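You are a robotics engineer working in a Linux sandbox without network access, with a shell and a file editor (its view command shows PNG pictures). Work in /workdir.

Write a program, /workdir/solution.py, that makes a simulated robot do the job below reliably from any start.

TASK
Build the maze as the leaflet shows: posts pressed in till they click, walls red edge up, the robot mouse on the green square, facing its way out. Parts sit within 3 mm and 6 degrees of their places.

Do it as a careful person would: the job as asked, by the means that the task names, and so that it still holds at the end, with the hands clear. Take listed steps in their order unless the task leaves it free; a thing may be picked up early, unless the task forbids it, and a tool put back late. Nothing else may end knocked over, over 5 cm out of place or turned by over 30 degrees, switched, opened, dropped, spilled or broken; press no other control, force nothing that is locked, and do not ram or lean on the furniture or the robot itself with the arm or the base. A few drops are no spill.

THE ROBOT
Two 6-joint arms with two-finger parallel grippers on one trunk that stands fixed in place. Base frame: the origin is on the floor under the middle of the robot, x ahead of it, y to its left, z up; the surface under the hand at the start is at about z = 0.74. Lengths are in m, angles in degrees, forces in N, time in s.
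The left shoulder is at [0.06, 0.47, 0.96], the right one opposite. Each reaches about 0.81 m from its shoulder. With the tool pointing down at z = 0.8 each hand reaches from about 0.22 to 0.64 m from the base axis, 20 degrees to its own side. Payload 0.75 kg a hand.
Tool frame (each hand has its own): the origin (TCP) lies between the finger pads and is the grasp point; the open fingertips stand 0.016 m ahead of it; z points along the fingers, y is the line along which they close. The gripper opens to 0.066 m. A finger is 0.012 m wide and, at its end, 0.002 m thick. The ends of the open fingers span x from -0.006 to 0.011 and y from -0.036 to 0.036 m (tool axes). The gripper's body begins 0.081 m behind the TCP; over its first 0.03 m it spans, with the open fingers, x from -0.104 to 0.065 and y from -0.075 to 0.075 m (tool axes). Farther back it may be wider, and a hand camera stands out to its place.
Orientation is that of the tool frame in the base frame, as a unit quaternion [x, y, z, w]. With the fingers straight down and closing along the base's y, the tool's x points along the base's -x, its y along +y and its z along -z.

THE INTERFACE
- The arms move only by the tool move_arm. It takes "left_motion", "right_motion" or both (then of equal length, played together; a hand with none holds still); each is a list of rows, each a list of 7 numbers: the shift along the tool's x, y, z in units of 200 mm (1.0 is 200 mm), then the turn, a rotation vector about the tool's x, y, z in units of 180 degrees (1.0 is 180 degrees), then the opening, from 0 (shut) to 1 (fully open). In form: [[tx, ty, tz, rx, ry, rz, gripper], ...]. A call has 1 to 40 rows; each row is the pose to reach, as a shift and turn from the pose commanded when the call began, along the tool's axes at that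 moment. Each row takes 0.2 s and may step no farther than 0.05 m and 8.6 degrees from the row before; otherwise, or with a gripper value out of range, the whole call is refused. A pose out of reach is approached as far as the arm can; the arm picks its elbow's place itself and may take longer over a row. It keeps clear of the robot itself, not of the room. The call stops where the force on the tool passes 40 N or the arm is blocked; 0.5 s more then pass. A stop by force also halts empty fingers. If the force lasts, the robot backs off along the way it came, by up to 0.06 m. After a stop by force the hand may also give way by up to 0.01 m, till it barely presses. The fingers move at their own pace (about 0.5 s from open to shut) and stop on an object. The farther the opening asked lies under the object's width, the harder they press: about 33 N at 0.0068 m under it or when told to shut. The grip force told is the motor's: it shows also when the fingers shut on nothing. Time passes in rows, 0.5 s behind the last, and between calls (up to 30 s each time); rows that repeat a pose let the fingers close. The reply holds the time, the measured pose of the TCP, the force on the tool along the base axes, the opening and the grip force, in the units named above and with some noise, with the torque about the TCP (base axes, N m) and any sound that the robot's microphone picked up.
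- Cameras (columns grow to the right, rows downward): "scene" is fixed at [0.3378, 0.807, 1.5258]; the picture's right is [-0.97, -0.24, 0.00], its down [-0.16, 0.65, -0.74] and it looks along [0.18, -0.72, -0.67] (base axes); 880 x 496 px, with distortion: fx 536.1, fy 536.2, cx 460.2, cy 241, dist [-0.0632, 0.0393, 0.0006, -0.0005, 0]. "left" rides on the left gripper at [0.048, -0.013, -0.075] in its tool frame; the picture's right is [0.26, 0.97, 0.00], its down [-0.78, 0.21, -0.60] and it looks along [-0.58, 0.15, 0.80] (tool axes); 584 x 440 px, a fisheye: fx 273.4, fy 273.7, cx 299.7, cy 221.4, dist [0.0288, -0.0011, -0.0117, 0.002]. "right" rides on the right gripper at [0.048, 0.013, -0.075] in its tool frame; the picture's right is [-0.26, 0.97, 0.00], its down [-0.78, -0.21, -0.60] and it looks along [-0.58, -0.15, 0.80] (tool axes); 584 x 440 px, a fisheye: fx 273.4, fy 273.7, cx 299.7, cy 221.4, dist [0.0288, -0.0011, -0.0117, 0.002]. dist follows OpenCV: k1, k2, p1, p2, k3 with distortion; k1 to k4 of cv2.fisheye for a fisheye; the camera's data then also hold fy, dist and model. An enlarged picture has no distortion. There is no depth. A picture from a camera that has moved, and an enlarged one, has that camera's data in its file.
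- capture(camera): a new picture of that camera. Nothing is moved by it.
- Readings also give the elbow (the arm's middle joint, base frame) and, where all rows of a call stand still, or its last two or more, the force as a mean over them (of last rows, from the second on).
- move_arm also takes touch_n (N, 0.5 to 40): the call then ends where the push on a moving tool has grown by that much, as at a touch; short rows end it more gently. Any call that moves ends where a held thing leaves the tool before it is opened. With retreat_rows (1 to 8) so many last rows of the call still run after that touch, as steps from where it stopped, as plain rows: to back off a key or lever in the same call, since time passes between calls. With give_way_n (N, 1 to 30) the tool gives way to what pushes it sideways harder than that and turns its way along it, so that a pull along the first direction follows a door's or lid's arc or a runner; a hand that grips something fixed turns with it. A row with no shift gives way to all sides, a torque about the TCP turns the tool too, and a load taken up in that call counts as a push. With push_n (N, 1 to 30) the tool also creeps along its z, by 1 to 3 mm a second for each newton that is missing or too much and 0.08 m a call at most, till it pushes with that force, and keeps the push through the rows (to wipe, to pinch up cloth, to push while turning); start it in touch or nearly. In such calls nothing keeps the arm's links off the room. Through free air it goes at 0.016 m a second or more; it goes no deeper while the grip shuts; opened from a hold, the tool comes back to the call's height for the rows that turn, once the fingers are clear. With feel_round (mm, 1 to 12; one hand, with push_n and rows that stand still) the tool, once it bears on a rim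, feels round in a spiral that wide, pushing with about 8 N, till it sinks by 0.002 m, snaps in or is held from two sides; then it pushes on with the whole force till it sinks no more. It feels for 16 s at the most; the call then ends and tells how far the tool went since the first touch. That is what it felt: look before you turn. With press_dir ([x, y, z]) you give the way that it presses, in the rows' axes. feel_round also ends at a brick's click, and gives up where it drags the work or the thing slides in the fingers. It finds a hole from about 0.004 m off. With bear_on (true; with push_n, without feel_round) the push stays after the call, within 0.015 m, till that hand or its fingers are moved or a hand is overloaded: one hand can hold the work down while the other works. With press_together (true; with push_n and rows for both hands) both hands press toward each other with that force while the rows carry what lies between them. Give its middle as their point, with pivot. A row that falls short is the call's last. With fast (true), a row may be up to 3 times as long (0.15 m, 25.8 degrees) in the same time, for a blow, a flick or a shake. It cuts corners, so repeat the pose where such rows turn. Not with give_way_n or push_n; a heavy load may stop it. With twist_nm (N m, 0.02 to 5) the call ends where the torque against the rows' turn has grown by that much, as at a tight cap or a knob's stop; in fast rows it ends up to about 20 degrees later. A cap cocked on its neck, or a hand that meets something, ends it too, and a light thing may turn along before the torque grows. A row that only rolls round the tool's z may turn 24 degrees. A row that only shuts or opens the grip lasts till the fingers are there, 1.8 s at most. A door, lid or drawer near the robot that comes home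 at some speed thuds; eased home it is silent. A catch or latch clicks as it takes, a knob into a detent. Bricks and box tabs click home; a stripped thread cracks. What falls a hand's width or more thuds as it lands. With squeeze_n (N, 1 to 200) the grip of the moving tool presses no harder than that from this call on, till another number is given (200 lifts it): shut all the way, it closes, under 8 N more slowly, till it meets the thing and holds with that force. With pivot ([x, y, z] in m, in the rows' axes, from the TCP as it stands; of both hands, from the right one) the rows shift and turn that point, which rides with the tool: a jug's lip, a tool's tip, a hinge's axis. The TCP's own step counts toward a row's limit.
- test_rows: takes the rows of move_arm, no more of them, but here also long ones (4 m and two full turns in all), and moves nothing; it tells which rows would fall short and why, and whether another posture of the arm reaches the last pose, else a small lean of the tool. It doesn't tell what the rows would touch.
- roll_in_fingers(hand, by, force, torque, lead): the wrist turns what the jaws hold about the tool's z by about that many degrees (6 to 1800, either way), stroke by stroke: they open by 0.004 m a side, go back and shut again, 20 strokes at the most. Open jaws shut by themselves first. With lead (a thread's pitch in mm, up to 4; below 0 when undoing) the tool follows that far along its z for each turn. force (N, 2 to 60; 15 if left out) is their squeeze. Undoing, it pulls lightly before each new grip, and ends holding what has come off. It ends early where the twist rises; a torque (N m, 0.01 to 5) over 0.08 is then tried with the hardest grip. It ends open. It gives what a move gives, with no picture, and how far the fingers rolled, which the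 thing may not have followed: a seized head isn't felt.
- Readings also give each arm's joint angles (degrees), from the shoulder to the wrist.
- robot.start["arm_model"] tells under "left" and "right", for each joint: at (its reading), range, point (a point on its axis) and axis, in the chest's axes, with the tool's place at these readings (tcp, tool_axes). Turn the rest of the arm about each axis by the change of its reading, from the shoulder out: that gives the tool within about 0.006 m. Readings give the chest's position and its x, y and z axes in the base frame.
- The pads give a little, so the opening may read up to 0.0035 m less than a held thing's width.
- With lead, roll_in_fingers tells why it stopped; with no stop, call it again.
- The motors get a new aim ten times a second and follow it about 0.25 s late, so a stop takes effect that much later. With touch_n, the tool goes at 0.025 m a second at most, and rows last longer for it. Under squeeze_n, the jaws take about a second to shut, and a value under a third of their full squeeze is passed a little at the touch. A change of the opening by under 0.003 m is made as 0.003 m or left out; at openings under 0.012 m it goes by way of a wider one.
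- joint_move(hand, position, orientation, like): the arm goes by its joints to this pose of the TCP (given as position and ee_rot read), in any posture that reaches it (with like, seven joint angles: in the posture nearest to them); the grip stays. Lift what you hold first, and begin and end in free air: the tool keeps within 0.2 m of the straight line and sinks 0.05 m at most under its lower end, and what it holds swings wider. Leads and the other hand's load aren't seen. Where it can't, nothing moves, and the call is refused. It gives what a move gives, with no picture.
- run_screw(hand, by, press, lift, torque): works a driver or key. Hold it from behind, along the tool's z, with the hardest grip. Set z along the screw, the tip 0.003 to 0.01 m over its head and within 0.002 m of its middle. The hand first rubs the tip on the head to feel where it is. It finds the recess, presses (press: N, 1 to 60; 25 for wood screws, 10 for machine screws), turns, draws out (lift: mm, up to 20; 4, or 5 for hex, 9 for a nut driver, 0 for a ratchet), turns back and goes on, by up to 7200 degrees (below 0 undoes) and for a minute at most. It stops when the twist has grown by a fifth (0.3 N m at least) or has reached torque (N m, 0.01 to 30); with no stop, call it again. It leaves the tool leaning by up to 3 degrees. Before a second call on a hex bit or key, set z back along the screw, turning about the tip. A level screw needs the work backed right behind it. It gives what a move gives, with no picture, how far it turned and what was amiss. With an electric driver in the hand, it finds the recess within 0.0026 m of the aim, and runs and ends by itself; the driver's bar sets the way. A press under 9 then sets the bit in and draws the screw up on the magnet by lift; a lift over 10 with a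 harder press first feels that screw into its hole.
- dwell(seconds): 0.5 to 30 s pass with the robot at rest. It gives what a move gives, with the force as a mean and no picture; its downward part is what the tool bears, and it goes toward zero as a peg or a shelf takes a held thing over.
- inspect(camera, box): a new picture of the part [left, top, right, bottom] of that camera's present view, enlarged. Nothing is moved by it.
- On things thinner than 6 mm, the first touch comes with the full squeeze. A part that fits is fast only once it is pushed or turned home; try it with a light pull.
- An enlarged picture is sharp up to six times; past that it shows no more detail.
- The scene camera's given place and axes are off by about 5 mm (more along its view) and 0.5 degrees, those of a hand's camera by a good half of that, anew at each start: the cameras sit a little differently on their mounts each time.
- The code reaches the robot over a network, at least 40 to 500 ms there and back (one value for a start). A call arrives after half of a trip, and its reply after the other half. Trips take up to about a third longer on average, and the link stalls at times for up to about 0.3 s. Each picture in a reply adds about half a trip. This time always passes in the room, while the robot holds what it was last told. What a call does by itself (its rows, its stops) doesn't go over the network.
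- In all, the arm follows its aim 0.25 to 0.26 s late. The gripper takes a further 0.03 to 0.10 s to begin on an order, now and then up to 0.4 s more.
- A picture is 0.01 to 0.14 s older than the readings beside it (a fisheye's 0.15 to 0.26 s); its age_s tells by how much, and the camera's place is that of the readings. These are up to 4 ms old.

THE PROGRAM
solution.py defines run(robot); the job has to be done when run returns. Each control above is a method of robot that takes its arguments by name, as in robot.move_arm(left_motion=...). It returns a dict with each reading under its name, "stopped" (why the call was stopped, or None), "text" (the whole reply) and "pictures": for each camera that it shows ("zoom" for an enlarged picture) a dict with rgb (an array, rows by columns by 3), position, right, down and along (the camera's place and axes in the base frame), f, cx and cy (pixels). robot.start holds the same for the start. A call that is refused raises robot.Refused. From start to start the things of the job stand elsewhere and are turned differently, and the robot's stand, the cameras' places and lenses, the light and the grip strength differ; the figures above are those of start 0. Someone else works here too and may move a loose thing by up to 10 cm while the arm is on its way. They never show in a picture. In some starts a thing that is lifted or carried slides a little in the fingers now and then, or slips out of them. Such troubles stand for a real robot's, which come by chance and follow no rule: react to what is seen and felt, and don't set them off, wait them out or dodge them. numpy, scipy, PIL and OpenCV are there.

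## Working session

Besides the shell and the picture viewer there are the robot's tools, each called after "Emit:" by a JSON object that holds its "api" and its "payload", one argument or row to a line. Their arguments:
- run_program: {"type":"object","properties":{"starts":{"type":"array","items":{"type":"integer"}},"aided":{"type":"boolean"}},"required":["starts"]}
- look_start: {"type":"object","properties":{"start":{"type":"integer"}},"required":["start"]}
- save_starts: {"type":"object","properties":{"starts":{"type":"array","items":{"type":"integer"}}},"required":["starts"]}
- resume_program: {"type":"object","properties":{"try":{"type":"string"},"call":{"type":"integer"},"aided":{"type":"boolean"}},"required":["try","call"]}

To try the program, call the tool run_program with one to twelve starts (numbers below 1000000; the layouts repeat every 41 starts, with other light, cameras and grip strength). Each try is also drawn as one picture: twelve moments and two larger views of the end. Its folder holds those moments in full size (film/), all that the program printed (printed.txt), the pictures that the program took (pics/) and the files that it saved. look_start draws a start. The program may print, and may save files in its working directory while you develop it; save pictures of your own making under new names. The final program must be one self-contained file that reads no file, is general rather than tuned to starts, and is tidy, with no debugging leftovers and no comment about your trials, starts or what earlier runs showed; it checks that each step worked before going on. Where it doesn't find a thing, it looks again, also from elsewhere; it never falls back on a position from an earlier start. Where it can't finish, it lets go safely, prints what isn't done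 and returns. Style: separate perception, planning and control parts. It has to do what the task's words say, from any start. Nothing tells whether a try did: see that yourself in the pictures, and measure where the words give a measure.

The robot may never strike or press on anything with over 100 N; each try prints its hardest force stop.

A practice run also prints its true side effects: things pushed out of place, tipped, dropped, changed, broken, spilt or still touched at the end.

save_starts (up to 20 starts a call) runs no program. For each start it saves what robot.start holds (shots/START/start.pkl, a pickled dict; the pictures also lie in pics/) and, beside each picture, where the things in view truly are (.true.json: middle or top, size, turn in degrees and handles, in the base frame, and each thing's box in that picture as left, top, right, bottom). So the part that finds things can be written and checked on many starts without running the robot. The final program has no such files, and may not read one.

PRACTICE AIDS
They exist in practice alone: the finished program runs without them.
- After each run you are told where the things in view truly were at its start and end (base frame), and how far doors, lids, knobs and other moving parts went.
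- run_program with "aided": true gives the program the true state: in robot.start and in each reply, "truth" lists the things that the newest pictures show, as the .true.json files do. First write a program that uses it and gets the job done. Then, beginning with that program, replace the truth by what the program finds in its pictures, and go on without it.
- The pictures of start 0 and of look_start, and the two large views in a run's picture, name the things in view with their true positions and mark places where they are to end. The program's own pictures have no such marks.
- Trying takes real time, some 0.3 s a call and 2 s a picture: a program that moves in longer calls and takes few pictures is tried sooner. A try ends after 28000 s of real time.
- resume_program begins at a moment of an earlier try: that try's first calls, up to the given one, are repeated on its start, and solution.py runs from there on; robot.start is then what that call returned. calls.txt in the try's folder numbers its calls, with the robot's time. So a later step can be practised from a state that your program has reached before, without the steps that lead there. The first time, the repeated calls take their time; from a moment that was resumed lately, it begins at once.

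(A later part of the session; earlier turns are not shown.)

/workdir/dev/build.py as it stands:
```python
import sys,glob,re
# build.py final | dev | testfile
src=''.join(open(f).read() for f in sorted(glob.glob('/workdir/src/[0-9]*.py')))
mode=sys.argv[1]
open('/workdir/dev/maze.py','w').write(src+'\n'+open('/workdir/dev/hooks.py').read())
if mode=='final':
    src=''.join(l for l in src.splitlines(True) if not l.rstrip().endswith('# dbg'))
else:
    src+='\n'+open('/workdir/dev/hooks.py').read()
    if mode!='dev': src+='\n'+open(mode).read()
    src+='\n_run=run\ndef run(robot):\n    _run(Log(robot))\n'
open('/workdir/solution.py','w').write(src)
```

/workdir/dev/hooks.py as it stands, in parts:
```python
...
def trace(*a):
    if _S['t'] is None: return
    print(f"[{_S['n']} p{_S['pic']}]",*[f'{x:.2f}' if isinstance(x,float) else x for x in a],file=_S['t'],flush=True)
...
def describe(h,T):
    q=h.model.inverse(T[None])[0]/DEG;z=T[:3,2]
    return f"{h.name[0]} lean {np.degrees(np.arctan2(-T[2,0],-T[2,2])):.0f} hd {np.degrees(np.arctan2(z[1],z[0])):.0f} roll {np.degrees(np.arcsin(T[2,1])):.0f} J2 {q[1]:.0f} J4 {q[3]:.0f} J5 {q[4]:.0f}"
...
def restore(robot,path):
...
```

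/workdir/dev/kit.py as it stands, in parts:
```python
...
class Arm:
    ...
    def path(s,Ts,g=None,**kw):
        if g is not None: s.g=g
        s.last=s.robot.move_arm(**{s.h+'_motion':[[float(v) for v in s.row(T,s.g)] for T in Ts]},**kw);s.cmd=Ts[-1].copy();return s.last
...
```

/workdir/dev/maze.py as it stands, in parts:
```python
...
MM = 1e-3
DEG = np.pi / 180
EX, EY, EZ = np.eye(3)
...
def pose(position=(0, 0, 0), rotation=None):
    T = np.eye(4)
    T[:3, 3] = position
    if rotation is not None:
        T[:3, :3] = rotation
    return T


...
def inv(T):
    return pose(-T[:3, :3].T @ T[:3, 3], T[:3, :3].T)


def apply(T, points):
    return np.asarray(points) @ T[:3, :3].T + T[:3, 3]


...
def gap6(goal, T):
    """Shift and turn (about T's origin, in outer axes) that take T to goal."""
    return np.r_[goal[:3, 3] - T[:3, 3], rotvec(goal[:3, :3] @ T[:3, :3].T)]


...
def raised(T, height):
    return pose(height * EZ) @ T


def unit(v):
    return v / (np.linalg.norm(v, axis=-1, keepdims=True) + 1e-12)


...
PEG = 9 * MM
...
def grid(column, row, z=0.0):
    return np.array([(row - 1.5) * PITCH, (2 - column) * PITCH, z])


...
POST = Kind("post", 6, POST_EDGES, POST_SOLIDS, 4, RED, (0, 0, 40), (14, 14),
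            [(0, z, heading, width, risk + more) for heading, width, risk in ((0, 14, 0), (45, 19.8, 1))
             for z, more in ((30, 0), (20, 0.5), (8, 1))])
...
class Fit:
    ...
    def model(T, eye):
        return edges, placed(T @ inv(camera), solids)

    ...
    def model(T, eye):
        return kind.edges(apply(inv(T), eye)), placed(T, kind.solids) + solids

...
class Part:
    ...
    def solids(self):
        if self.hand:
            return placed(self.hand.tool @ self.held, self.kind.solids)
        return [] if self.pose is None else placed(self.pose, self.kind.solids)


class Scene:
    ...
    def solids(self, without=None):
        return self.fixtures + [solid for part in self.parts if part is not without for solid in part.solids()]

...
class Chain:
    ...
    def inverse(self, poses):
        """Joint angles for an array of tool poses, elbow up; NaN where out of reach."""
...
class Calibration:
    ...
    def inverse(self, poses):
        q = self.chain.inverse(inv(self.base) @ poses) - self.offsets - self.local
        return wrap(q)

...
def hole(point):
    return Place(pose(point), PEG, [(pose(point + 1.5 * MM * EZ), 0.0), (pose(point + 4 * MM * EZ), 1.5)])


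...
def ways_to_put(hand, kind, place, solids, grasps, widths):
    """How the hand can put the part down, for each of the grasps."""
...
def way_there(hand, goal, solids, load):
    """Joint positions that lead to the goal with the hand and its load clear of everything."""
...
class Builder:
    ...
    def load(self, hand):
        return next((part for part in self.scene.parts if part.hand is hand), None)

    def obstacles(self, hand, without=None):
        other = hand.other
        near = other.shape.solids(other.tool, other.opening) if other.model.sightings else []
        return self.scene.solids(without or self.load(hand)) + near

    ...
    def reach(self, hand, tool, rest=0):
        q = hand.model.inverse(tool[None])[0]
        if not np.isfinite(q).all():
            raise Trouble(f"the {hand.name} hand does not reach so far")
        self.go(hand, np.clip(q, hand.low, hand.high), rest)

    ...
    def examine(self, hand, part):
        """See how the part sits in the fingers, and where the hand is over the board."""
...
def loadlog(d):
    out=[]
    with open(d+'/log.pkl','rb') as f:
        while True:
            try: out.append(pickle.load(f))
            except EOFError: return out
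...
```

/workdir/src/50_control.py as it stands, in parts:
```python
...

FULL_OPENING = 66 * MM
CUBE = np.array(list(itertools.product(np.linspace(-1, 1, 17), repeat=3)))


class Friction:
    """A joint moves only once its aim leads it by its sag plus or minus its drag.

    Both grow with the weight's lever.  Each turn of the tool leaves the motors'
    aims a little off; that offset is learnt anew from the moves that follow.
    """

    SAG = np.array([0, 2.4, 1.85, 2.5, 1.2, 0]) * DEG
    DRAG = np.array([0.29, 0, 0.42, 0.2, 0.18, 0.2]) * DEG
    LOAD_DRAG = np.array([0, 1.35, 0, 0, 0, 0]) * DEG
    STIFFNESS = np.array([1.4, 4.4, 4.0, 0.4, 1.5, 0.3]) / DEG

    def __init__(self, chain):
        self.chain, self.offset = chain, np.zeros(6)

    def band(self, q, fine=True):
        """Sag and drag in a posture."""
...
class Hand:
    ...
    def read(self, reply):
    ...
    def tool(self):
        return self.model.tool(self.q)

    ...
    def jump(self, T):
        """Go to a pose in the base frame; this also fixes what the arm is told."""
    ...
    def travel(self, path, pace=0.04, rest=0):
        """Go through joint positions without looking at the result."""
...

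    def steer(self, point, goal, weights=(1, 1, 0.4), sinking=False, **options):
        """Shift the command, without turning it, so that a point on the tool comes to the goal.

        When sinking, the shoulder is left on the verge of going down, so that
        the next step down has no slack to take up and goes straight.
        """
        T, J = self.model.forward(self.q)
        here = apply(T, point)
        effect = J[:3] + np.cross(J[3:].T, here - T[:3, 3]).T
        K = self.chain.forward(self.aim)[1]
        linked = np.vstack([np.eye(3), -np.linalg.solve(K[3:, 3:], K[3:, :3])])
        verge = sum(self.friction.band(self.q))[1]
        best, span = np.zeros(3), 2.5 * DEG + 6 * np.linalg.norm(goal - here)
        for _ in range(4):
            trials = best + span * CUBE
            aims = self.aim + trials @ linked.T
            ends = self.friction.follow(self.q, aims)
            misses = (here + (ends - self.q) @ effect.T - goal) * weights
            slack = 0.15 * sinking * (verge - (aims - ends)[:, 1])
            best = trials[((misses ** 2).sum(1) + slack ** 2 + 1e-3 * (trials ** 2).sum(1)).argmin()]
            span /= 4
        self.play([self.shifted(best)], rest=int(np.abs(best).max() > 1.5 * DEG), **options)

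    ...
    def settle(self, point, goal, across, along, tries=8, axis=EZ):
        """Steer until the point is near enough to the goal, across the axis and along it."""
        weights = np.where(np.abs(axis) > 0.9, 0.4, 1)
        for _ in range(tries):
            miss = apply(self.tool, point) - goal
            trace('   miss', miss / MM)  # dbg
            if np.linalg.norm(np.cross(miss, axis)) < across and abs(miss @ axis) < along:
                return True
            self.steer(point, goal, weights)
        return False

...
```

```bash
cd /workdir && cat > dev/f1.py <<'E'
import sys; sys.path.insert(0,'dev')
from maze import *
L=loadlog(sys.argv[1])
n=0
prev={}
for rec in L:
    if rec[0]=='keep' and rec[1]=='move':
        name,qb,qa,aims,band,force,free,off,row,w=rec[2]
        if int(sys.argv[2])<=n<=int(sys.argv[3]):
            da=(aims[-1]-prev.get(name,aims[0]))/DEG
            f=lambda v,p=2:' '.join(f'{x:5.{p}f}' for x in v)
            I=[0,1,2,4]
            print(f'{n:3d}{name[0]} r{len(aims):<2d} da[{f(da[I])}] dq[{f((qa-qb)[I]/DEG)}] lead[{f((aims[-1]-qa)[I]/DEG)}] state[{f(((aims[-1]-qa-band[0])/band[1])[I],1)}] rot {np.abs(row[3:6]).max()*180:.3f}')
        prev[name]=aims[-1]
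    elif rec[0] not in('keep','start'): n+=1
E
python3 dev/f1.py runs/039_start0 1 80
```

```text
  1l r20 da[13.72 15.57 -16.40 -21.02] dq[13.89 12.26 -19.35 -20.85] lead[-0.17 -1.00  0.10 -0.18] state[ -0.6   0.6   1.9  -0.4] rot 80.707
  2l r2  da[ 0.00  0.00  0.00  0.00] dq[ 0.00  0.00  0.03 -0.01] lead[-0.17 -1.01  0.07 -0.17] state[ -0.6   1.0   0.9   0.1] rot 0.000
  4l r1  da[-0.27  0.68 -0.53 -0.15] dq[-0.25  0.42 -0.06 -0.23] lead[-0.25 -0.70 -0.40 -0.20] state[ -0.9   1.3  -0.3  -0.1] rot 0.000
  5l r2  da[-0.04 -0.23  2.16 -1.93] dq[-0.01 -0.03  1.96 -1.99] lead[-0.28 -0.90 -0.19 -0.14] state[ -1.0   0.9   0.2  -0.3] rot 0.000
  6l r1  da[-0.01  0.32  0.13 -0.46] dq[ 0.00  0.17  0.10 -0.47] lead[-0.30 -0.75 -0.16 -0.12] state[ -1.0   1.1   0.8  -0.6] rot 0.000
  7l r2  da[ 0.00  0.30  0.15 -0.45] dq[-0.02  0.18  0.22 -0.66] lead[-0.27 -0.63 -0.22  0.09] state[ -0.9   1.2   0.6   0.3] rot 0.000
  8l r2  da[ 0.00  0.30  0.15 -0.45] dq[-0.01  0.39  0.00 -0.41] lead[-0.27 -0.72 -0.08  0.05] state[ -0.9   1.1   1.0   0.1] rot 0.000
  9l r2  da[-0.02 -0.05 -2.22  2.28] dq[ 0.01  0.11 -1.03  1.86] lead[-0.29 -0.88 -1.27  0.47] state[ -1.0   0.9  -1.9   2.4] rot 0.000
 10l r2  da[-0.02 -1.39 -3.48  4.87] dq[-0.06  0.07 -3.16  4.91] lead[-0.25 -2.33 -1.58  0.43] state[ -0.8  -0.8  -2.6   2.2] rot 0.000
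 11l r2  da[ 0.00  0.00  0.00  0.00] dq[-0.00 -0.03 -0.09  0.04] lead[-0.24 -2.30 -1.49  0.39] state[ -0.8  -0.8  -1.4   1.3] rot 0.000
 13l r1  da[ 0.65  0.62  0.14 -0.74] dq[ 0.23 -0.04 -0.04 -0.42] lead[ 0.09 -1.61 -1.27 -0.02] state[  0.3   0.0  -0.9  -1.0] rot 0.000
 14l r2  da[-0.52  0.05  3.06 -3.13] dq[ 0.06 -0.09  2.20 -3.16] lead[-0.49 -1.47 -0.40  0.01] state[ -1.7   0.2   1.2  -0.8] rot 0.000
 15l r1  da[-0.01  0.92 -0.87 -0.05] dq[-0.09  0.00 -0.07  0.05] lead[-0.41 -0.55 -1.20 -0.08] state[ -1.4   1.3  -0.8  -1.5] rot 0.000
 16l r1  da[ 0.00 -0.64 -0.07  0.71] dq[-0.02  0.04 -0.08  0.52] lead[-0.39 -1.23 -1.19  0.10] state[ -1.3   0.3  -0.8  -0.1] rot 0.000
 17l r1  da[ 0.01  0.36 -0.08 -0.28] dq[-0.00  0.01 -0.23 -0.03] lead[-0.38 -0.88 -1.04 -0.15] state[ -1.3   0.7  -0.4  -0.8] rot 0.000
 18l r1  da[-0.01  0.12 -0.09 -0.03] dq[-0.03  0.01 -0.01 -0.07] lead[-0.36 -0.78 -1.11 -0.10] state[ -1.2   0.8  -1.0  -0.6] rot 0.000
 19l r2  da[ 0.00  0.30  0.15 -0.45] dq[-0.08  0.00  0.03 -0.54] lead[-0.28 -0.48 -1.00 -0.01] state[ -1.0   1.2  -0.7  -0.1] rot 0.000
 20l r2  da[ 0.00  0.30  0.15 -0.45] dq[-0.03  0.30 -0.04 -0.30] lead[-0.25 -0.48 -0.80 -0.16] state[ -0.9   1.2  -0.2  -0.9] rot 0.000
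 21l r2  da[ 0.00  0.30  0.15 -0.45] dq[ 0.01  0.34  0.02 -0.60] lead[-0.27 -0.52 -0.67 -0.01] state[ -0.9   1.1   0.1  -0.1] rot 0.000
 22l r2  da[ 0.00  0.30  0.15 -0.45] dq[-0.02  0.12  0.00 -0.26] lead[-0.25 -0.34 -0.52 -0.20] state[ -0.9   1.4   0.5  -1.1] rot 0.000
 23l r1  da[ 0.00 -0.31  0.00  0.31] dq[ 0.01  0.01 -0.01  0.03] lead[-0.26 -0.65 -0.51  0.09] state[ -0.9   1.0   0.5   0.5] rot 0.000
 24l r2  da[ 0.02 -0.95 -4.11  5.06] dq[-0.03  0.22 -3.15  4.97] lead[-0.22 -1.82 -1.47  0.18] state[ -0.7  -0.3  -1.8   1.0] rot 0.000
 25l r2  da[ 0.00  0.00  0.00  0.00] dq[ 0.00 -0.01 -0.10  0.11] lead[-0.22 -1.81 -1.37  0.08] state[ -0.7  -0.3  -1.1   0.4] rot 0.000
 27l r1  da[-0.06  0.18  0.03 -0.21] dq[-0.09 -0.01  0.04 -0.24] lead[-0.27 -1.58 -1.38  0.06] state[ -0.9  -0.1  -1.1   0.3] rot 0.000
 28l r2  da[ 0.47 -0.38  3.01 -2.63] dq[-0.01 -0.18  2.30 -2.73] lead[ 0.21 -1.77 -0.66  0.16] state[  0.7  -0.3   0.7   0.1] rot 0.000
 29l r1  da[ 0.13  0.17 -0.78  0.61] dq[ 0.07 -0.01 -0.05  0.40] lead[ 0.27 -1.59 -1.40  0.37] state[  0.9  -0.1  -0.9   0.6] rot 0.000
 30l r1  da[ 0.01  0.38 -0.05 -0.33] dq[ 0.07  0.04 -0.23  0.06] lead[ 0.22 -1.26 -1.22 -0.01] state[  0.7   0.3  -0.5  -1.3] rot 0.000
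 31l r1  da[-0.57  0.05 -0.09  0.02] dq[ 0.01  0.04 -0.22  0.08] lead[-0.36 -1.24 -1.09 -0.06] state[ -1.2   0.3  -0.5  -1.4] rot 0.000
 32l r1  da[-0.04 -0.44 -0.09  0.53] dq[-0.12 -0.01 -0.35  0.54] lead[-0.29 -1.68 -0.83 -0.07] state[ -1.0  -0.2  -0.2   0.0] rot 0.000
 33l r2  da[ 0.00  0.30  0.15 -0.45] dq[-0.03 -0.02  0.02 -0.41] lead[-0.26 -1.36 -0.70 -0.11] state[ -0.9   0.2  -0.4   0.4] rot 0.000
 34l r2  da[ 0.00  0.30  0.15 -0.45] dq[ 0.00  0.00  0.03 -0.58] lead[-0.27 -1.06 -0.58  0.03] state[ -0.9   0.5  -0.1   1.2] rot 0.000
 35l r2  da[ 0.00  0.30  0.15 -0.45] dq[-0.01  0.01 -0.01 -0.28] lead[-0.25 -0.77 -0.42 -0.14] state[ -0.9   0.9   0.3   0.2] rot 0.000
 36l r2  da[ 0.00  0.30  0.15 -0.45] dq[ 0.00  0.08  0.07 -0.47] lead[-0.25 -0.55 -0.35 -0.13] state[ -0.9   1.1   0.5   0.3] rot 0.000
 37l r1  da[-0.03  0.43  0.21 -0.64] dq[ 0.01  0.48 -0.04 -0.48] lead[-0.30 -0.60 -0.09 -0.29] state[ -1.0   1.1   1.1  -0.6] rot 0.000
 38l r2  da[ 0.01 -0.69 -3.79  4.48] dq[-0.01  0.33 -2.74  4.02] lead[-0.27 -1.62 -1.15  0.17] state[ -0.9  -0.1  -1.4   2.0] rot 0.000
 39l r2  da[ 0.00  0.00  0.00  0.00] dq[-0.01  0.00 -0.06  0.05] lead[-0.26 -1.62 -1.09  0.12] state[ -0.9  -0.1  -1.0   1.1] rot 0.000
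 41l r2  da[ 0.78 -2.28  4.02 -1.72] dq[ 0.27 -1.35  3.12 -1.65] lead[ 0.17 -2.51 -0.14 -0.01] state[  0.6  -1.1   1.2   0.3] rot 0.000
 42l r2  da[-0.61  0.78  1.60 -2.39] dq[-0.10 -0.13  1.75 -2.42] lead[-0.34 -1.61 -0.29  0.01] state[ -1.2  -0.0   0.7  -0.3] rot 0.000
 43l r1  da[-0.02  0.24 -0.80  0.56] dq[-0.02  0.07 -0.14  0.37] lead[-0.34 -1.44 -0.94  0.20] state[ -1.2   0.2  -0.7   0.3] rot 0.000
 44l r1  da[-0.01  0.45 -0.14 -0.31] dq[-0.08  0.04 -0.09  0.03] lead[-0.27 -1.02 -0.99 -0.14] state[ -0.9   0.6  -0.8  -1.2] rot 0.000
 45l r1  da[ 0.00  0.08 -0.09  0.01] dq[-0.05 -0.01 -0.03 -0.01] lead[-0.22 -0.93 -1.06 -0.12] state[ -0.8   0.7  -0.9  -0.9] rot 0.000
 46l r1  da[ 0.62  0.04 -0.02 -0.01] dq[ 0.06 -0.03  0.01 -0.08] lead[ 0.34 -0.86 -1.09 -0.04] state[  1.2   0.8  -1.0  -0.5] rot 0.000
 47l r2  da[ 0.00  0.30  0.15 -0.45] dq[ 0.08  0.11 -0.05 -0.28] lead[ 0.25 -0.67 -0.89 -0.22] state[  0.9   1.1  -0.5  -1.8] rot 0.000
 48l r2  da[ 0.00  0.30  0.15 -0.45] dq[ 0.01  0.29  0.01 -0.50] lead[ 0.24 -0.66 -0.75 -0.17] state[  0.8   1.1  -0.2  -1.5] rot 0.000
 49l r2  da[ 0.00  0.30  0.15 -0.45] dq[ 0.02  0.04  0.02 -0.43] lead[ 0.23 -0.40 -0.63 -0.19] state[  0.8   1.4   0.1  -1.6] rot 0.000
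 50l r2  da[ 0.00  0.30  0.15 -0.45] dq[ 0.01  0.14 -0.12 -0.36] lead[ 0.22 -0.24 -0.36 -0.28] state[  0.7   1.5   0.7  -2.1] rot 0.000
 51l r1  da[-0.03 -0.48  0.00  0.48] dq[ 0.01  0.01  0.00 -0.06] lead[ 0.18 -0.73 -0.36  0.26] state[  0.6   1.0   0.7   0.9] rot 0.000
 52l r2  da[ 0.13 -0.88 -4.32  5.20] dq[ 0.20  0.17 -3.37  5.20] lead[ 0.11 -1.77 -1.31  0.26] state[  0.4  -0.2  -1.5   0.9] rot 0.000
 53l r2  da[ 0.00  0.00  0.00  0.00] dq[-0.01  0.02 -0.21  0.14] lead[ 0.11 -1.80 -1.10  0.12] state[  0.4  -0.2  -0.7   0.1] rot 0.000
 55l r2  da[-0.86 -1.33  2.75 -1.43] dq[-0.42 -0.46  1.42 -1.15] lead[-0.44 -2.64  0.25 -0.22] state[ -1.5  -1.2   2.5  -1.7] rot 0.000
 56l r2  da[-0.03  0.76  1.79 -2.55] dq[-0.11 -0.18  2.20 -2.72] lead[-0.36 -1.70 -0.17 -0.05] state[ -1.2  -0.0   0.6  -0.3] rot 0.000
 57l r1  da[-0.02  0.81 -0.77 -0.05] dq[-0.10  0.06 -0.13  0.07] lead[-0.28 -0.94 -0.81 -0.16] state[ -1.0   0.9  -0.7  -1.4] rot 0.000
 58l r1  da[ 0.44 -0.52 -0.13  0.66] dq[-0.02  0.01 -0.01  0.37] lead[ 0.18 -1.47 -0.93  0.13] state[  0.6   0.2  -1.0   0.5] rot 0.000
 59l r1  da[ 0.15  0.33 -0.01 -0.32] dq[ 0.10 -0.03 -0.08  0.06] lead[ 0.23 -1.11 -0.86 -0.25] state[  0.8   0.7  -0.8  -1.3] rot 0.000
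 60l r1  da[-0.55  0.05 -0.08  0.02] dq[ 0.03  0.05 -0.09 -0.08] lead[-0.35 -1.12 -0.85 -0.14] state[ -1.2   0.7  -0.8  -0.5] rot 0.000
 61l r2  da[ 0.00  0.30  0.15 -0.45] dq[ 0.00 -0.00  0.02 -0.56] lead[-0.35 -0.81 -0.72 -0.03] state[ -1.2   1.0  -0.5  -0.2] rot 0.000
 62l r2  da[ 0.00  0.30  0.15 -0.45] dq[-0.01  0.09  0.00 -0.37] lead[-0.33 -0.61 -0.57 -0.11] state[ -1.2   1.2  -0.1  -0.6] rot 0.000
 63l r2  da[ 0.00  0.30  0.15 -0.45] dq[-0.02  0.31  0.10 -0.67] lead[-0.31 -0.61 -0.52  0.11] state[ -1.1   1.2   0.0   0.6] rot 0.000
 64l r2  da[ 0.00  0.30  0.15 -0.45] dq[-0.01  0.10 -0.01 -0.28] lead[-0.30 -0.41 -0.36 -0.06] state[ -1.0   1.5   0.4  -0.3] rot 0.000
 65l r1  da[ 0.01 -0.41  0.18  0.23] dq[-0.01  0.02 -0.02 -0.01] lead[-0.28 -0.84 -0.16  0.18] state[ -1.0   1.0   0.9   1.0] rot 0.000
 66l r2  da[ 0.00 -0.74 -4.32  5.07] dq[-0.05  0.19 -3.55  5.23] lead[-0.23 -1.78 -0.94  0.02] state[ -0.8  -0.1  -1.0   0.1] rot 0.000
 67l r2  da[ 0.00  0.00  0.00  0.00] dq[-0.00 -0.01 -0.03  0.01] lead[-0.23 -1.76 -0.91  0.01] state[ -0.8  -0.1  -0.9   0.6] rot 0.000
 69l r2  da[ 0.78 -1.47  2.79 -1.31] dq[ 0.23 -0.84  2.16 -1.33] lead[ 0.23 -2.42 -0.17 -0.02] state[  0.8  -0.8   0.8   0.4] rot 0.000
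 70l r2  da[ 0.06  0.80  1.94 -2.74] dq[ 0.01 -0.14  1.98 -2.67] lead[ 0.28 -1.48 -0.21 -0.08] state[  1.0   0.1   0.8  -0.8] rot 0.000
 71l r1  da[ 0.01  0.87 -0.82 -0.05] dq[ 0.01  0.04 -0.08  0.04] lead[ 0.28 -0.65 -0.94 -0.17] state[  1.0   1.1  -0.8  -1.4] rot 0.000
 72l r1  da[ 0.01  0.05 -0.08  0.03] dq[ 0.01  0.01 -0.02 -0.00] lead[ 0.28 -0.61 -1.01 -0.14] state[  1.0   1.1  -1.0  -1.0] rot 0.000
 73l r1  da[ 0.01 -0.58 -0.01  0.59] dq[ 0.03 -0.01  0.07  0.32] lead[ 0.26 -1.18 -1.09  0.13] state[  0.9   0.4  -1.2   0.5] rot 0.000
 74l r1  da[-0.60  0.30  0.03 -0.34] dq[-0.09  0.05 -0.11 -0.15] lead[-0.25 -0.92 -0.95 -0.06] state[ -0.9   0.7  -0.7  -0.3] rot 0.000
 75l r2  da[ 0.00  0.30  0.15 -0.45] dq[-0.04 -0.01 -0.01 -0.33] lead[-0.21 -0.61 -0.79 -0.18] state[ -0.7   1.0  -0.4  -1.3] rot 0.000
 76l r2  da[ 0.00  0.30  0.15 -0.45] dq[-0.04  0.44 -0.04 -0.52] lead[-0.18 -0.75 -0.60 -0.10] state[ -0.6   0.9   0.1  -0.9] rot 0.000
 77l r2  da[ 0.00  0.30  0.15 -0.45] dq[ 0.04  0.03  0.03 -0.33] lead[-0.21 -0.48 -0.48 -0.23] state[ -0.7   1.2   0.4  -1.6] rot 0.000
 78l r2  da[ 0.00  0.30  0.15 -0.45] dq[-0.01  0.10  0.02 -0.59] lead[-0.20 -0.28 -0.34 -0.09] state[ -0.7   1.4   0.7  -0.8] rot 0.000
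 79l r1  da[-0.02 -0.36  0.04  0.33] dq[-0.01  0.00  0.01 -0.00] lead[-0.21 -0.65 -0.32  0.24] state[ -0.7   1.0   0.8   1.0] rot 0.000
 80l r2  da[-0.07 -0.78 -4.32  5.11] dq[-0.07  0.18 -3.25  5.18] lead[-0.20 -1.61 -1.40  0.17] state[ -0.7  -0.1  -1.8   0.6] rot 0.000
```

```bash
cd /workdir && cat > dev/e12.py <<'E'
def run(robot):
    b=restore(robot,'/workdir/runs/038_start0/state_83.pkl')
    hand=b.hands[0];part=b.load(hand)
    foot=np.array([0,0,-PEG])
    for hp in((2,1),):
        place=hole(grid(*hp))
        w=ways_to_put(hand,POST,place,b.scene.solids(part),inv(part.held)[None],np.array([part.width]))
        stop=w.parts[0];trace('==',hp,describe(hand,w.tools[0]))
        mouth=grid(*hp)
        out=unit((mouth-apply(hand.model.base,hand.chain.points[1]))*[1,1,0]);side=np.cross(EZ,out);B=np.array([out,side,EZ])
        for r,t,fr in((-3,0,5),(0,2,5),(0,-2,5),(2,0,5),(0,2,8),(0,-2,8),(2,2,8),(2,-2,8)):
            b.reach(hand,raised(stop,25.5*MM)@inv(part.held),rest=3)
            b.examine(hand,part)
            point=apply(part.held,foot);land=mouth+(r*out+t*side)*MM
            m=lambda:B@(apply(hand.tool,point)-mouth)/MM
            hand.settle(point,land+3*MM*EZ,0.6*MM,1.5*MM,5)
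            trace('trial',r,t,fr,'start',m());c=hand.reply['clock']
            rep=robot.move_arm(left_motion=[[0,0,0,0,0,0,0]]*3,push_n=4,feel_round=fr,press_dir=(-hand.tool[2,:3]).tolist())
            hand.read(rep);trace('RESULT',m(),B@hand.force,rep['clock']-c,rep.get('heard'))
            up=hand.tool[2,:3]/0.2
            hand.read(robot.move_arm(left_motion=[list(up*z*MM)+[0,0,0,0] for z in(10,20,30,40,50)]))
            trace('up',m(),hand.width)
            hand.jump(hand.told)
E
python3 dev/build.py dev/e12.py
```

```text
(no output)
```

Emit:
{"api": "resume_program", "payload": {
  "try": "038_start0",
  "call": 83,
  "aided": true
}}

```text
start 0: the program ran to its end; ended at 293 s after 77 calls; force stops 0; side effects: none; picture: runs/040_start0/film.png
truly, at the start (base frame, m): maze wall middle [0.344, -0.26, 0.76], turned -89.0 degrees; maze wall middle [0.395, -0.229, 0.76], turned -70.0 degrees; maze wall middle [0.472, -0.284, 0.76], turned -82.0 degrees; maze wall middle [0.537, -0.32, 0.76], turned -111.0 degrees; maze wall middle [0.61, -0.316, 0.76], turned -99.0 degrees; maze wall middle [0.704, -0.334, 0.76], turned -105.0 degrees; goal beacon middle [0.645, 0.265, 0.77], turned 90.0 degrees; robot mouse middle [0.603, 0.413, 0.756], turned -50.0 degrees; maze post middle [0.455, 0.325, 0.768], turned -90.0 degrees; maze post middle [0.505, 0.325, 0.768], turned -90.0 degrees; maze post middle [0.555, 0.325, 0.768], turned -90.0 degrees; maze post middle [0.455, 0.275, 0.768], turned -90.0 degrees; maze post middle [0.505, 0.275, 0.768], turned -90.0 degrees; maze post middle [0.555, 0.275, 0.768], turned -90.0 degrees
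truly, at the end (base frame, m): maze wall middle [0.344, -0.26, 0.76], turned -89.0 degrees; maze wall middle [0.395, -0.229, 0.76], turned -70.0 degrees; maze wall middle [0.472, -0.284, 0.76], turned -82.0 degrees; maze wall middle [0.537, -0.32, 0.76], turned -111.0 degrees; maze wall middle [0.61, -0.316, 0.76], turned -99.0 degrees; maze wall middle [0.704, -0.334, 0.76], turned -105.0 degrees; goal beacon middle [0.645, 0.265, 0.77], turned 90.0 degrees; robot mouse middle [0.603, 0.413, 0.756], turned -50.0 degrees; maze post middle [0.455, 0.325, 0.768], turned -90.0 degrees; maze post middle [0.505, 0.325, 0.768], turned -90.0 degrees; maze post middle [0.555, 0.325, 0.768], turned -90.0 degrees; maze post middle [0.455, 0.275, 0.768], turned -90.0 degrees; maze post middle [0.505, 0.275, 0.768], turned -90.0 degrees; maze post middle [0.532, -0.011, 0.759], turned 167.0 degrees; leaflet middle [0.85, 0.022, 0.873], turned -93.0 degrees
```

```bash
cd /workdir && grep -v miss runs/040_start0/trace.txt | cut -c1-400
```

```text
[0 p0] == (2, 1) l lean 29 hd -44 roll 1 J2 56 J4 -1 J5 43
[2 p1] examine 162 186 slip [ 0.17  0.04 -0.38 -0.   -0.14  0.25] board 162 183 [ 0.25  0.16 -0.01] at [-46.56  -2.25  26.48] TRUE d [ 0.6 -0.8 -1. ] dyaw 0.3 tilt 0/0.1
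[5 p1] trial -3 0 5 start [-2.77 -0.12  3.37]
[6 p1] TEXT move_arm None ['the left tool went since the first touch: [0.0027, -0.0026, -0.0018]']
[6 p1] RESULT [ 3.95  0.2  -9.41] [0.5  1.9  6.94] 19.00 None
[7 p1] up [-1.88 -1.54  9.25] 0.02
[10 p2] examine 151 185 slip [-1.51  0.72 -1.07 -1.1  -2.43  0.65] board 142 162 [ 0.34 -0.11  0.22] at [-44.64  -3.6   31.19] TRUE d [ 0.4 -0.8 -0.7] dyaw 0.1 tilt 3/3.2
[15 p2] trial 0 2 5 start [-0.55  1.76  1.84]
[16 p2] TEXT move_arm stopped in row 3 (left hand): it sank and bears again, or is held from two sides; the commanded pose is now the measured one ['the left tool went since the first touch: [-0.0025, 0.001, -0.0083]', 'stopped in row 3 (left hand): it sank and bears again, or is held from two sides; the commanded pose is now the measured one']
[16 p2] RESULT [-0.04  1.09 -7.77] [ 1.12 -0.39  6.45] 9.10 None
[17 p2] up [-9.68  2.12 -4.83] 0.02
[20 p3] examine 93 118 slip [-4.71  0.45  7.25 -1.74  4.   -3.19] board 100 101 [ 0.08  0.33 -0.2 ] at [-40.98  -3.62  23.69] TRUE d [ 1.2 -0.6 -1.1] dyaw 0.5 tilt 4/4.0
[25 p3] trial 0 -2 5 start [-0.44 -1.58  1.62]
[26 p3] TEXT move_arm None ['the left tool went since the first touch: [0.0039, -0.0035, -0.0021]']
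[26 p3] RESULT [ 9.55 -1.81 -1.42] [-2.2   0.62  6.81] 17.90 None
[27 p3] up [ 1.57 -1.86 17.92] 0.00
[30 p4] examine 41 95 slip [-1.06  1.83 -8.6  -1.2  -2.95 -0.86] board 102 102 [ 0.2  -0.15  0.3 ] at [-42.94  -0.51  28.53] TRUE d [5.  1.5 1. ] dyaw -44.2 tilt 4/0.2
[35 p4] trial 2 0 5 start [ 0.11 -0.3   1.67]
[36 p4] TEXT move_arm None ['the left tool went since the first touch: [-0.0036, 0.0048, -0.0042]']
[36 p4] RESULT [-2.69  0.84 -5.18] [-1.22  0.04  7.05] 17.70 None
[37 p4] up [-11.84  -2.68  10.75] 0.00
[40 p5] examine 26 89 slip [ -4.89   0.82  -7.08   0.12 -11.24  -1.05] board 101 101 [0.2  0.11 0.05] at [-45.46  -0.54  27.32] TRUE d [ 7.4 -1.5  5.2] dyaw 43.9 tilt 19/0.3
[45 p5] trial 0 2 8 start [0.13 1.51 5.04]
[46 p5] TEXT move_arm stopped in row 3 (left hand): it sank and bears again, or is held from two sides; the commanded pose is now the measured one ['the left tool went since the first touch: [-0.0036, 0.0026, -0.0063]', 'stopped in row 3 (left hand): it sank and bears again, or is held from two sides; the commanded pose is now the measured one']
[46 p5] RESULT [  3.36   0.91 -12.58] [-0.4   0.34  6.36] 11.90 None
[47 p5] up [-0.6   0.76 20.5 ] 0.00
[50 p6] examine 21 123 slip [14.1  -0.39  1.44  0.35 25.89  0.67] board 105 105 [0.21 0.02 0.3 ] at [-44.96  -2.19  31.37] TRUE d [10.  -4.8  9.1] dyaw 40.1 tilt 31/0.1
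[55 p6] trial 0 -2 8 start [ 0.14 -2.01  1.33]
[56 p6] TEXT move_arm stopped in row 3 (left hand): it sank and bears again, or is held from two sides; the commanded pose is now the measured one ['the left tool went since the first touch: [-0.0074, 0.011, -0.0237]', 'stopped in row 3 (left hand): it sank and bears again, or is held from two sides; the commanded pose is now the measured one']
[56 p6] RESULT [-11.39   0.57 -35.83] [ 0.99 -0.47  6.42] 13.00 None
[57 p6] up [-16.21   0.54   0.04] 0.00
[60 p7] examine 32 96 slip [-0.62 -0.44  0.58 -0.58  3.86  0.  ] board 98 100 [0.33 0.13 0.36] at [-45.88   0.    27.54] TRUE d [ 17.9 -10.9 -36. ] dyaw -12.7 tilt 90/0.2
[64 p7] trial 2 2 8 start [1.68 2.03 1.69]
[65 p7] TEXT move_arm None ['the left tool went since the first touch: [-0.003, 0.0035, 0.0]']
[65 p7] RESULT [  0.44   3.13 -35.07] [1.36 0.03 7.02] 19.70 None
[66 p7] up [-19.05  -6.13 -22.92] 0.00
[69 p8] examine 27 113 slip [ 15.58  -1.26 -13.45  -0.33  23.8    1.17] board 100 104 [ 0.1  -0.27  0.48] at [-44.86  -0.22  29.97] TRUE d [ 16.9 -10.8 -38.5] dyaw -12.9 tilt 90/0.1
[74 p8] trial 2 -2 8 start [ 1.56 -2.68  1.86]
[75 p8] TEXT move_arm None ['the left tool went since the first touch: [-0.0047, 0.0015, -0.0001]']
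[75 p8] RESULT [ -1.53  -2.84 -34.93] [1.76 0.48 6.9 ] 20.00 None
[76 p8] up [-18.11 -22.86 -22.16] 0.00
```

```bash
cd /workdir && python3 - <<'E'
s=open('src/50_control.py').read()
s=s.replace("DRAG = np.array([0.29, 0, 0.42,","DRAG = np.array([0.26, 0, 0.42,")
s=s.replace('''    def steer(self, point, goal, weights=(1, 1, 0.4), sinking=False, **options):
        """Shift the command, without turning it, so that a point on the tool comes to the goal.

        When sinking, the shoulder is left on the verge of going down, so that
        the next step down has no slack to take up and goes straight.
        """''','''    def bearings(self, point):
        """Axes at a point: away from the shoulder, sideways and up."""
        out = unit((point - apply(self.model.base, self.chain.points[1])) * [1, 1, 0])
        return np.array([out, np.cross(EZ, out), EZ])

    def steer(self, point, goal, onward=False, **options):
        """Shift the command, without turning it, so that a point on the tool comes to the goal.

        Onward, shoulder and elbow keep to the way that takes the hand out and
        down: they have no slack to take up, so the point goes straight.
        """''')
s=s.replace("verge = sum(self.friction.band(self.q))[1]","sag, drag = self.friction.band(self.q)\n        weights = self.bearings(here).T * [0.6, 1, 0.5]")
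s=s.replace('''            misses = (here + (ends - self.q) @ effect.T - goal) * weights
            slack = 0.15 * sinking * (verge - (aims - ends)[:, 1])
            best = trials[((misses ** 2).sum(1) + slack ** 2 + 1e-3 * (trials ** 2).sum(1)).argmin()]''','''            misses = (here + (ends - self.q) @ effect.T - goal) @ weights
            slack = 0.5 * onward * (drag - ONWARD * (aims - ends - sag))[:, 1:3]
            best = trials[(np.hstack([misses, slack, 0.03 * trials]) ** 2).sum(1).argmin()]''')
s=s.replace("FULL_OPENING = 66 * MM\n","FULL_OPENING = 66 * MM\nONWARD = np.array([0, 1, -1.5, 0, 0.5, 0]).clip(-1, 1)\n")
s=s.replace('''        weights = np.where(np.abs(axis) > 0.9, 0.4, 1)
''','').replace("self.steer(point, goal, weights)","self.steer(point, goal)")
open('src/50_control.py','w').write(s)
E
cat > dev/e11.py <<'E'
def run(robot):
    b=restore(robot,'/workdir/runs/038_start0/state_83.pkl')
    hand=b.hands[0];part=b.load(hand)
    foot=np.array([0,0,-PEG])
    for hp in((2,1),(1,1)):
        place=hole(grid(*hp))
        w=ways_to_put(hand,POST,place,b.scene.solids(part),inv(part.held)[None],np.array([part.width]))
        if not np.isfinite(w.costs[0]): trace('no way',hp);continue
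        stop=w.parts[0];trace('==',hp,describe(hand,w.tools[0]))
        mouth=grid(*hp);B=hand.bearings(mouth);out,side,_=B
        for t in (0,0,0.7,-0.7,1.4,-1.4,0):
            tool=pose(-7*MM*out)@raised(stop,22*MM)@inv(part.held)
            q=hand.model.inverse(tool[None])[0]
            path=way_there(hand,q-np.array([0,1,-1.5,0,0.5,0])*DEG,b.obstacles(hand),apply(part.held,POST.points))
            hand.travel(path+[q],rest=3)
            b.examine(hand,part)
            point=apply(part.held,foot);land=mouth+t*side*MM
            m=lambda:B@(apply(hand.tool,point)-land)/MM
            trace('trial',t,'start',m(),'twist',gap6(stop,hand.tool@part.held)[3:]/DEG)
            for r,h in((-5,8),(-4,4),(-3,1)):
                hand.steer(point,land+np.array([r,0,h])@B*MM,onward=True);trace('  h',r,h,m(),hand.friction.offset/DEG)
            for r in(-2,-1,0,1,2,3):
                hand.steer(point,land+np.array([r,0,min(m()[2],0)-2])@B*MM,onward=True,free=False)
                e=m();trace('    sweep',r,e,B@hand.force)
                if e[2]<-1.7: break
            trace('RESULT',t,e[2]<-1.7,r)
            if e[2]<-1.7:
                for z in(-7.5,-8):
                    hand.steer(point,apply(hand.tool,point)*[1,1,0]+z*MM*EZ,onward=True,free=False);trace('    in',m(),B@hand.force)
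            start=apply(hand.tool,point)
            for z in(-2*MM,5*MM): hand.steer(point,np.r_[start[:2],z],free=False);trace('    up',m(),B@hand.force)
E
python3 dev/build.py dev/e11.py
```

```text
(no output)
```

Emit:
{"api": "resume_program", "payload": {
  "try": "038_start0",
  "call": 83,
  "aided": true
}}

```text
start 0: the program ran to its end; ended at 233 s after 166 calls; force stops 0; side effects: maze post5 is still touched; picture: runs/041_start0/film.png
truly, at the start (base frame, m): maze wall middle [0.344, -0.26, 0.76], turned -89.0 degrees; maze wall middle [0.395, -0.229, 0.76], turned -70.0 degrees; maze wall middle [0.472, -0.284, 0.76], turned -82.0 degrees; maze wall middle [0.537, -0.32, 0.76], turned -111.0 degrees; maze wall middle [0.61, -0.316, 0.76], turned -99.0 degrees; maze wall middle [0.704, -0.334, 0.76], turned -105.0 degrees; goal beacon middle [0.645, 0.265, 0.77], turned 90.0 degrees; robot mouse middle [0.603, 0.413, 0.756], turned -50.0 degrees; maze post middle [0.455, 0.325, 0.768], turned -90.0 degrees; maze post middle [0.505, 0.325, 0.768], turned -90.0 degrees; maze post middle [0.555, 0.325, 0.768], turned -90.0 degrees; maze post middle [0.455, 0.275, 0.768], turned -90.0 degrees; maze post middle [0.505, 0.275, 0.768], turned -90.0 degrees; maze post middle [0.555, 0.275, 0.768], turned -90.0 degrees
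truly, at the end (base frame, m): maze wall middle [0.344, -0.26, 0.76], turned -89.0 degrees; maze wall middle [0.395, -0.229, 0.76], turned -70.0 degrees; maze wall middle [0.472, -0.284, 0.76], turned -82.0 degrees; maze wall middle [0.537, -0.32, 0.76], turned -111.0 degrees; maze wall middle [0.61, -0.316, 0.76], turned -99.0 degrees; maze wall middle [0.704, -0.334, 0.76], turned -105.0 degrees; goal beacon middle [0.645, 0.265, 0.77], turned 90.0 degrees; robot mouse middle [0.603, 0.413, 0.756], turned -50.0 degrees; maze post middle [0.455, 0.325, 0.768], turned -90.0 degrees; maze post middle [0.505, 0.325, 0.768], turned -90.0 degrees; maze post middle [0.555, 0.325, 0.768], turned -90.0 degrees; maze post middle [0.455, 0.275, 0.768], turned -90.0 degrees; maze post middle [0.505, 0.275, 0.768], turned -90.0 degrees; maze post middle [0.516, 0.09, 0.781], turned 179.0 degrees; leaflet middle [0.85, 0.022, 0.873], turned -93.0 degrees
```

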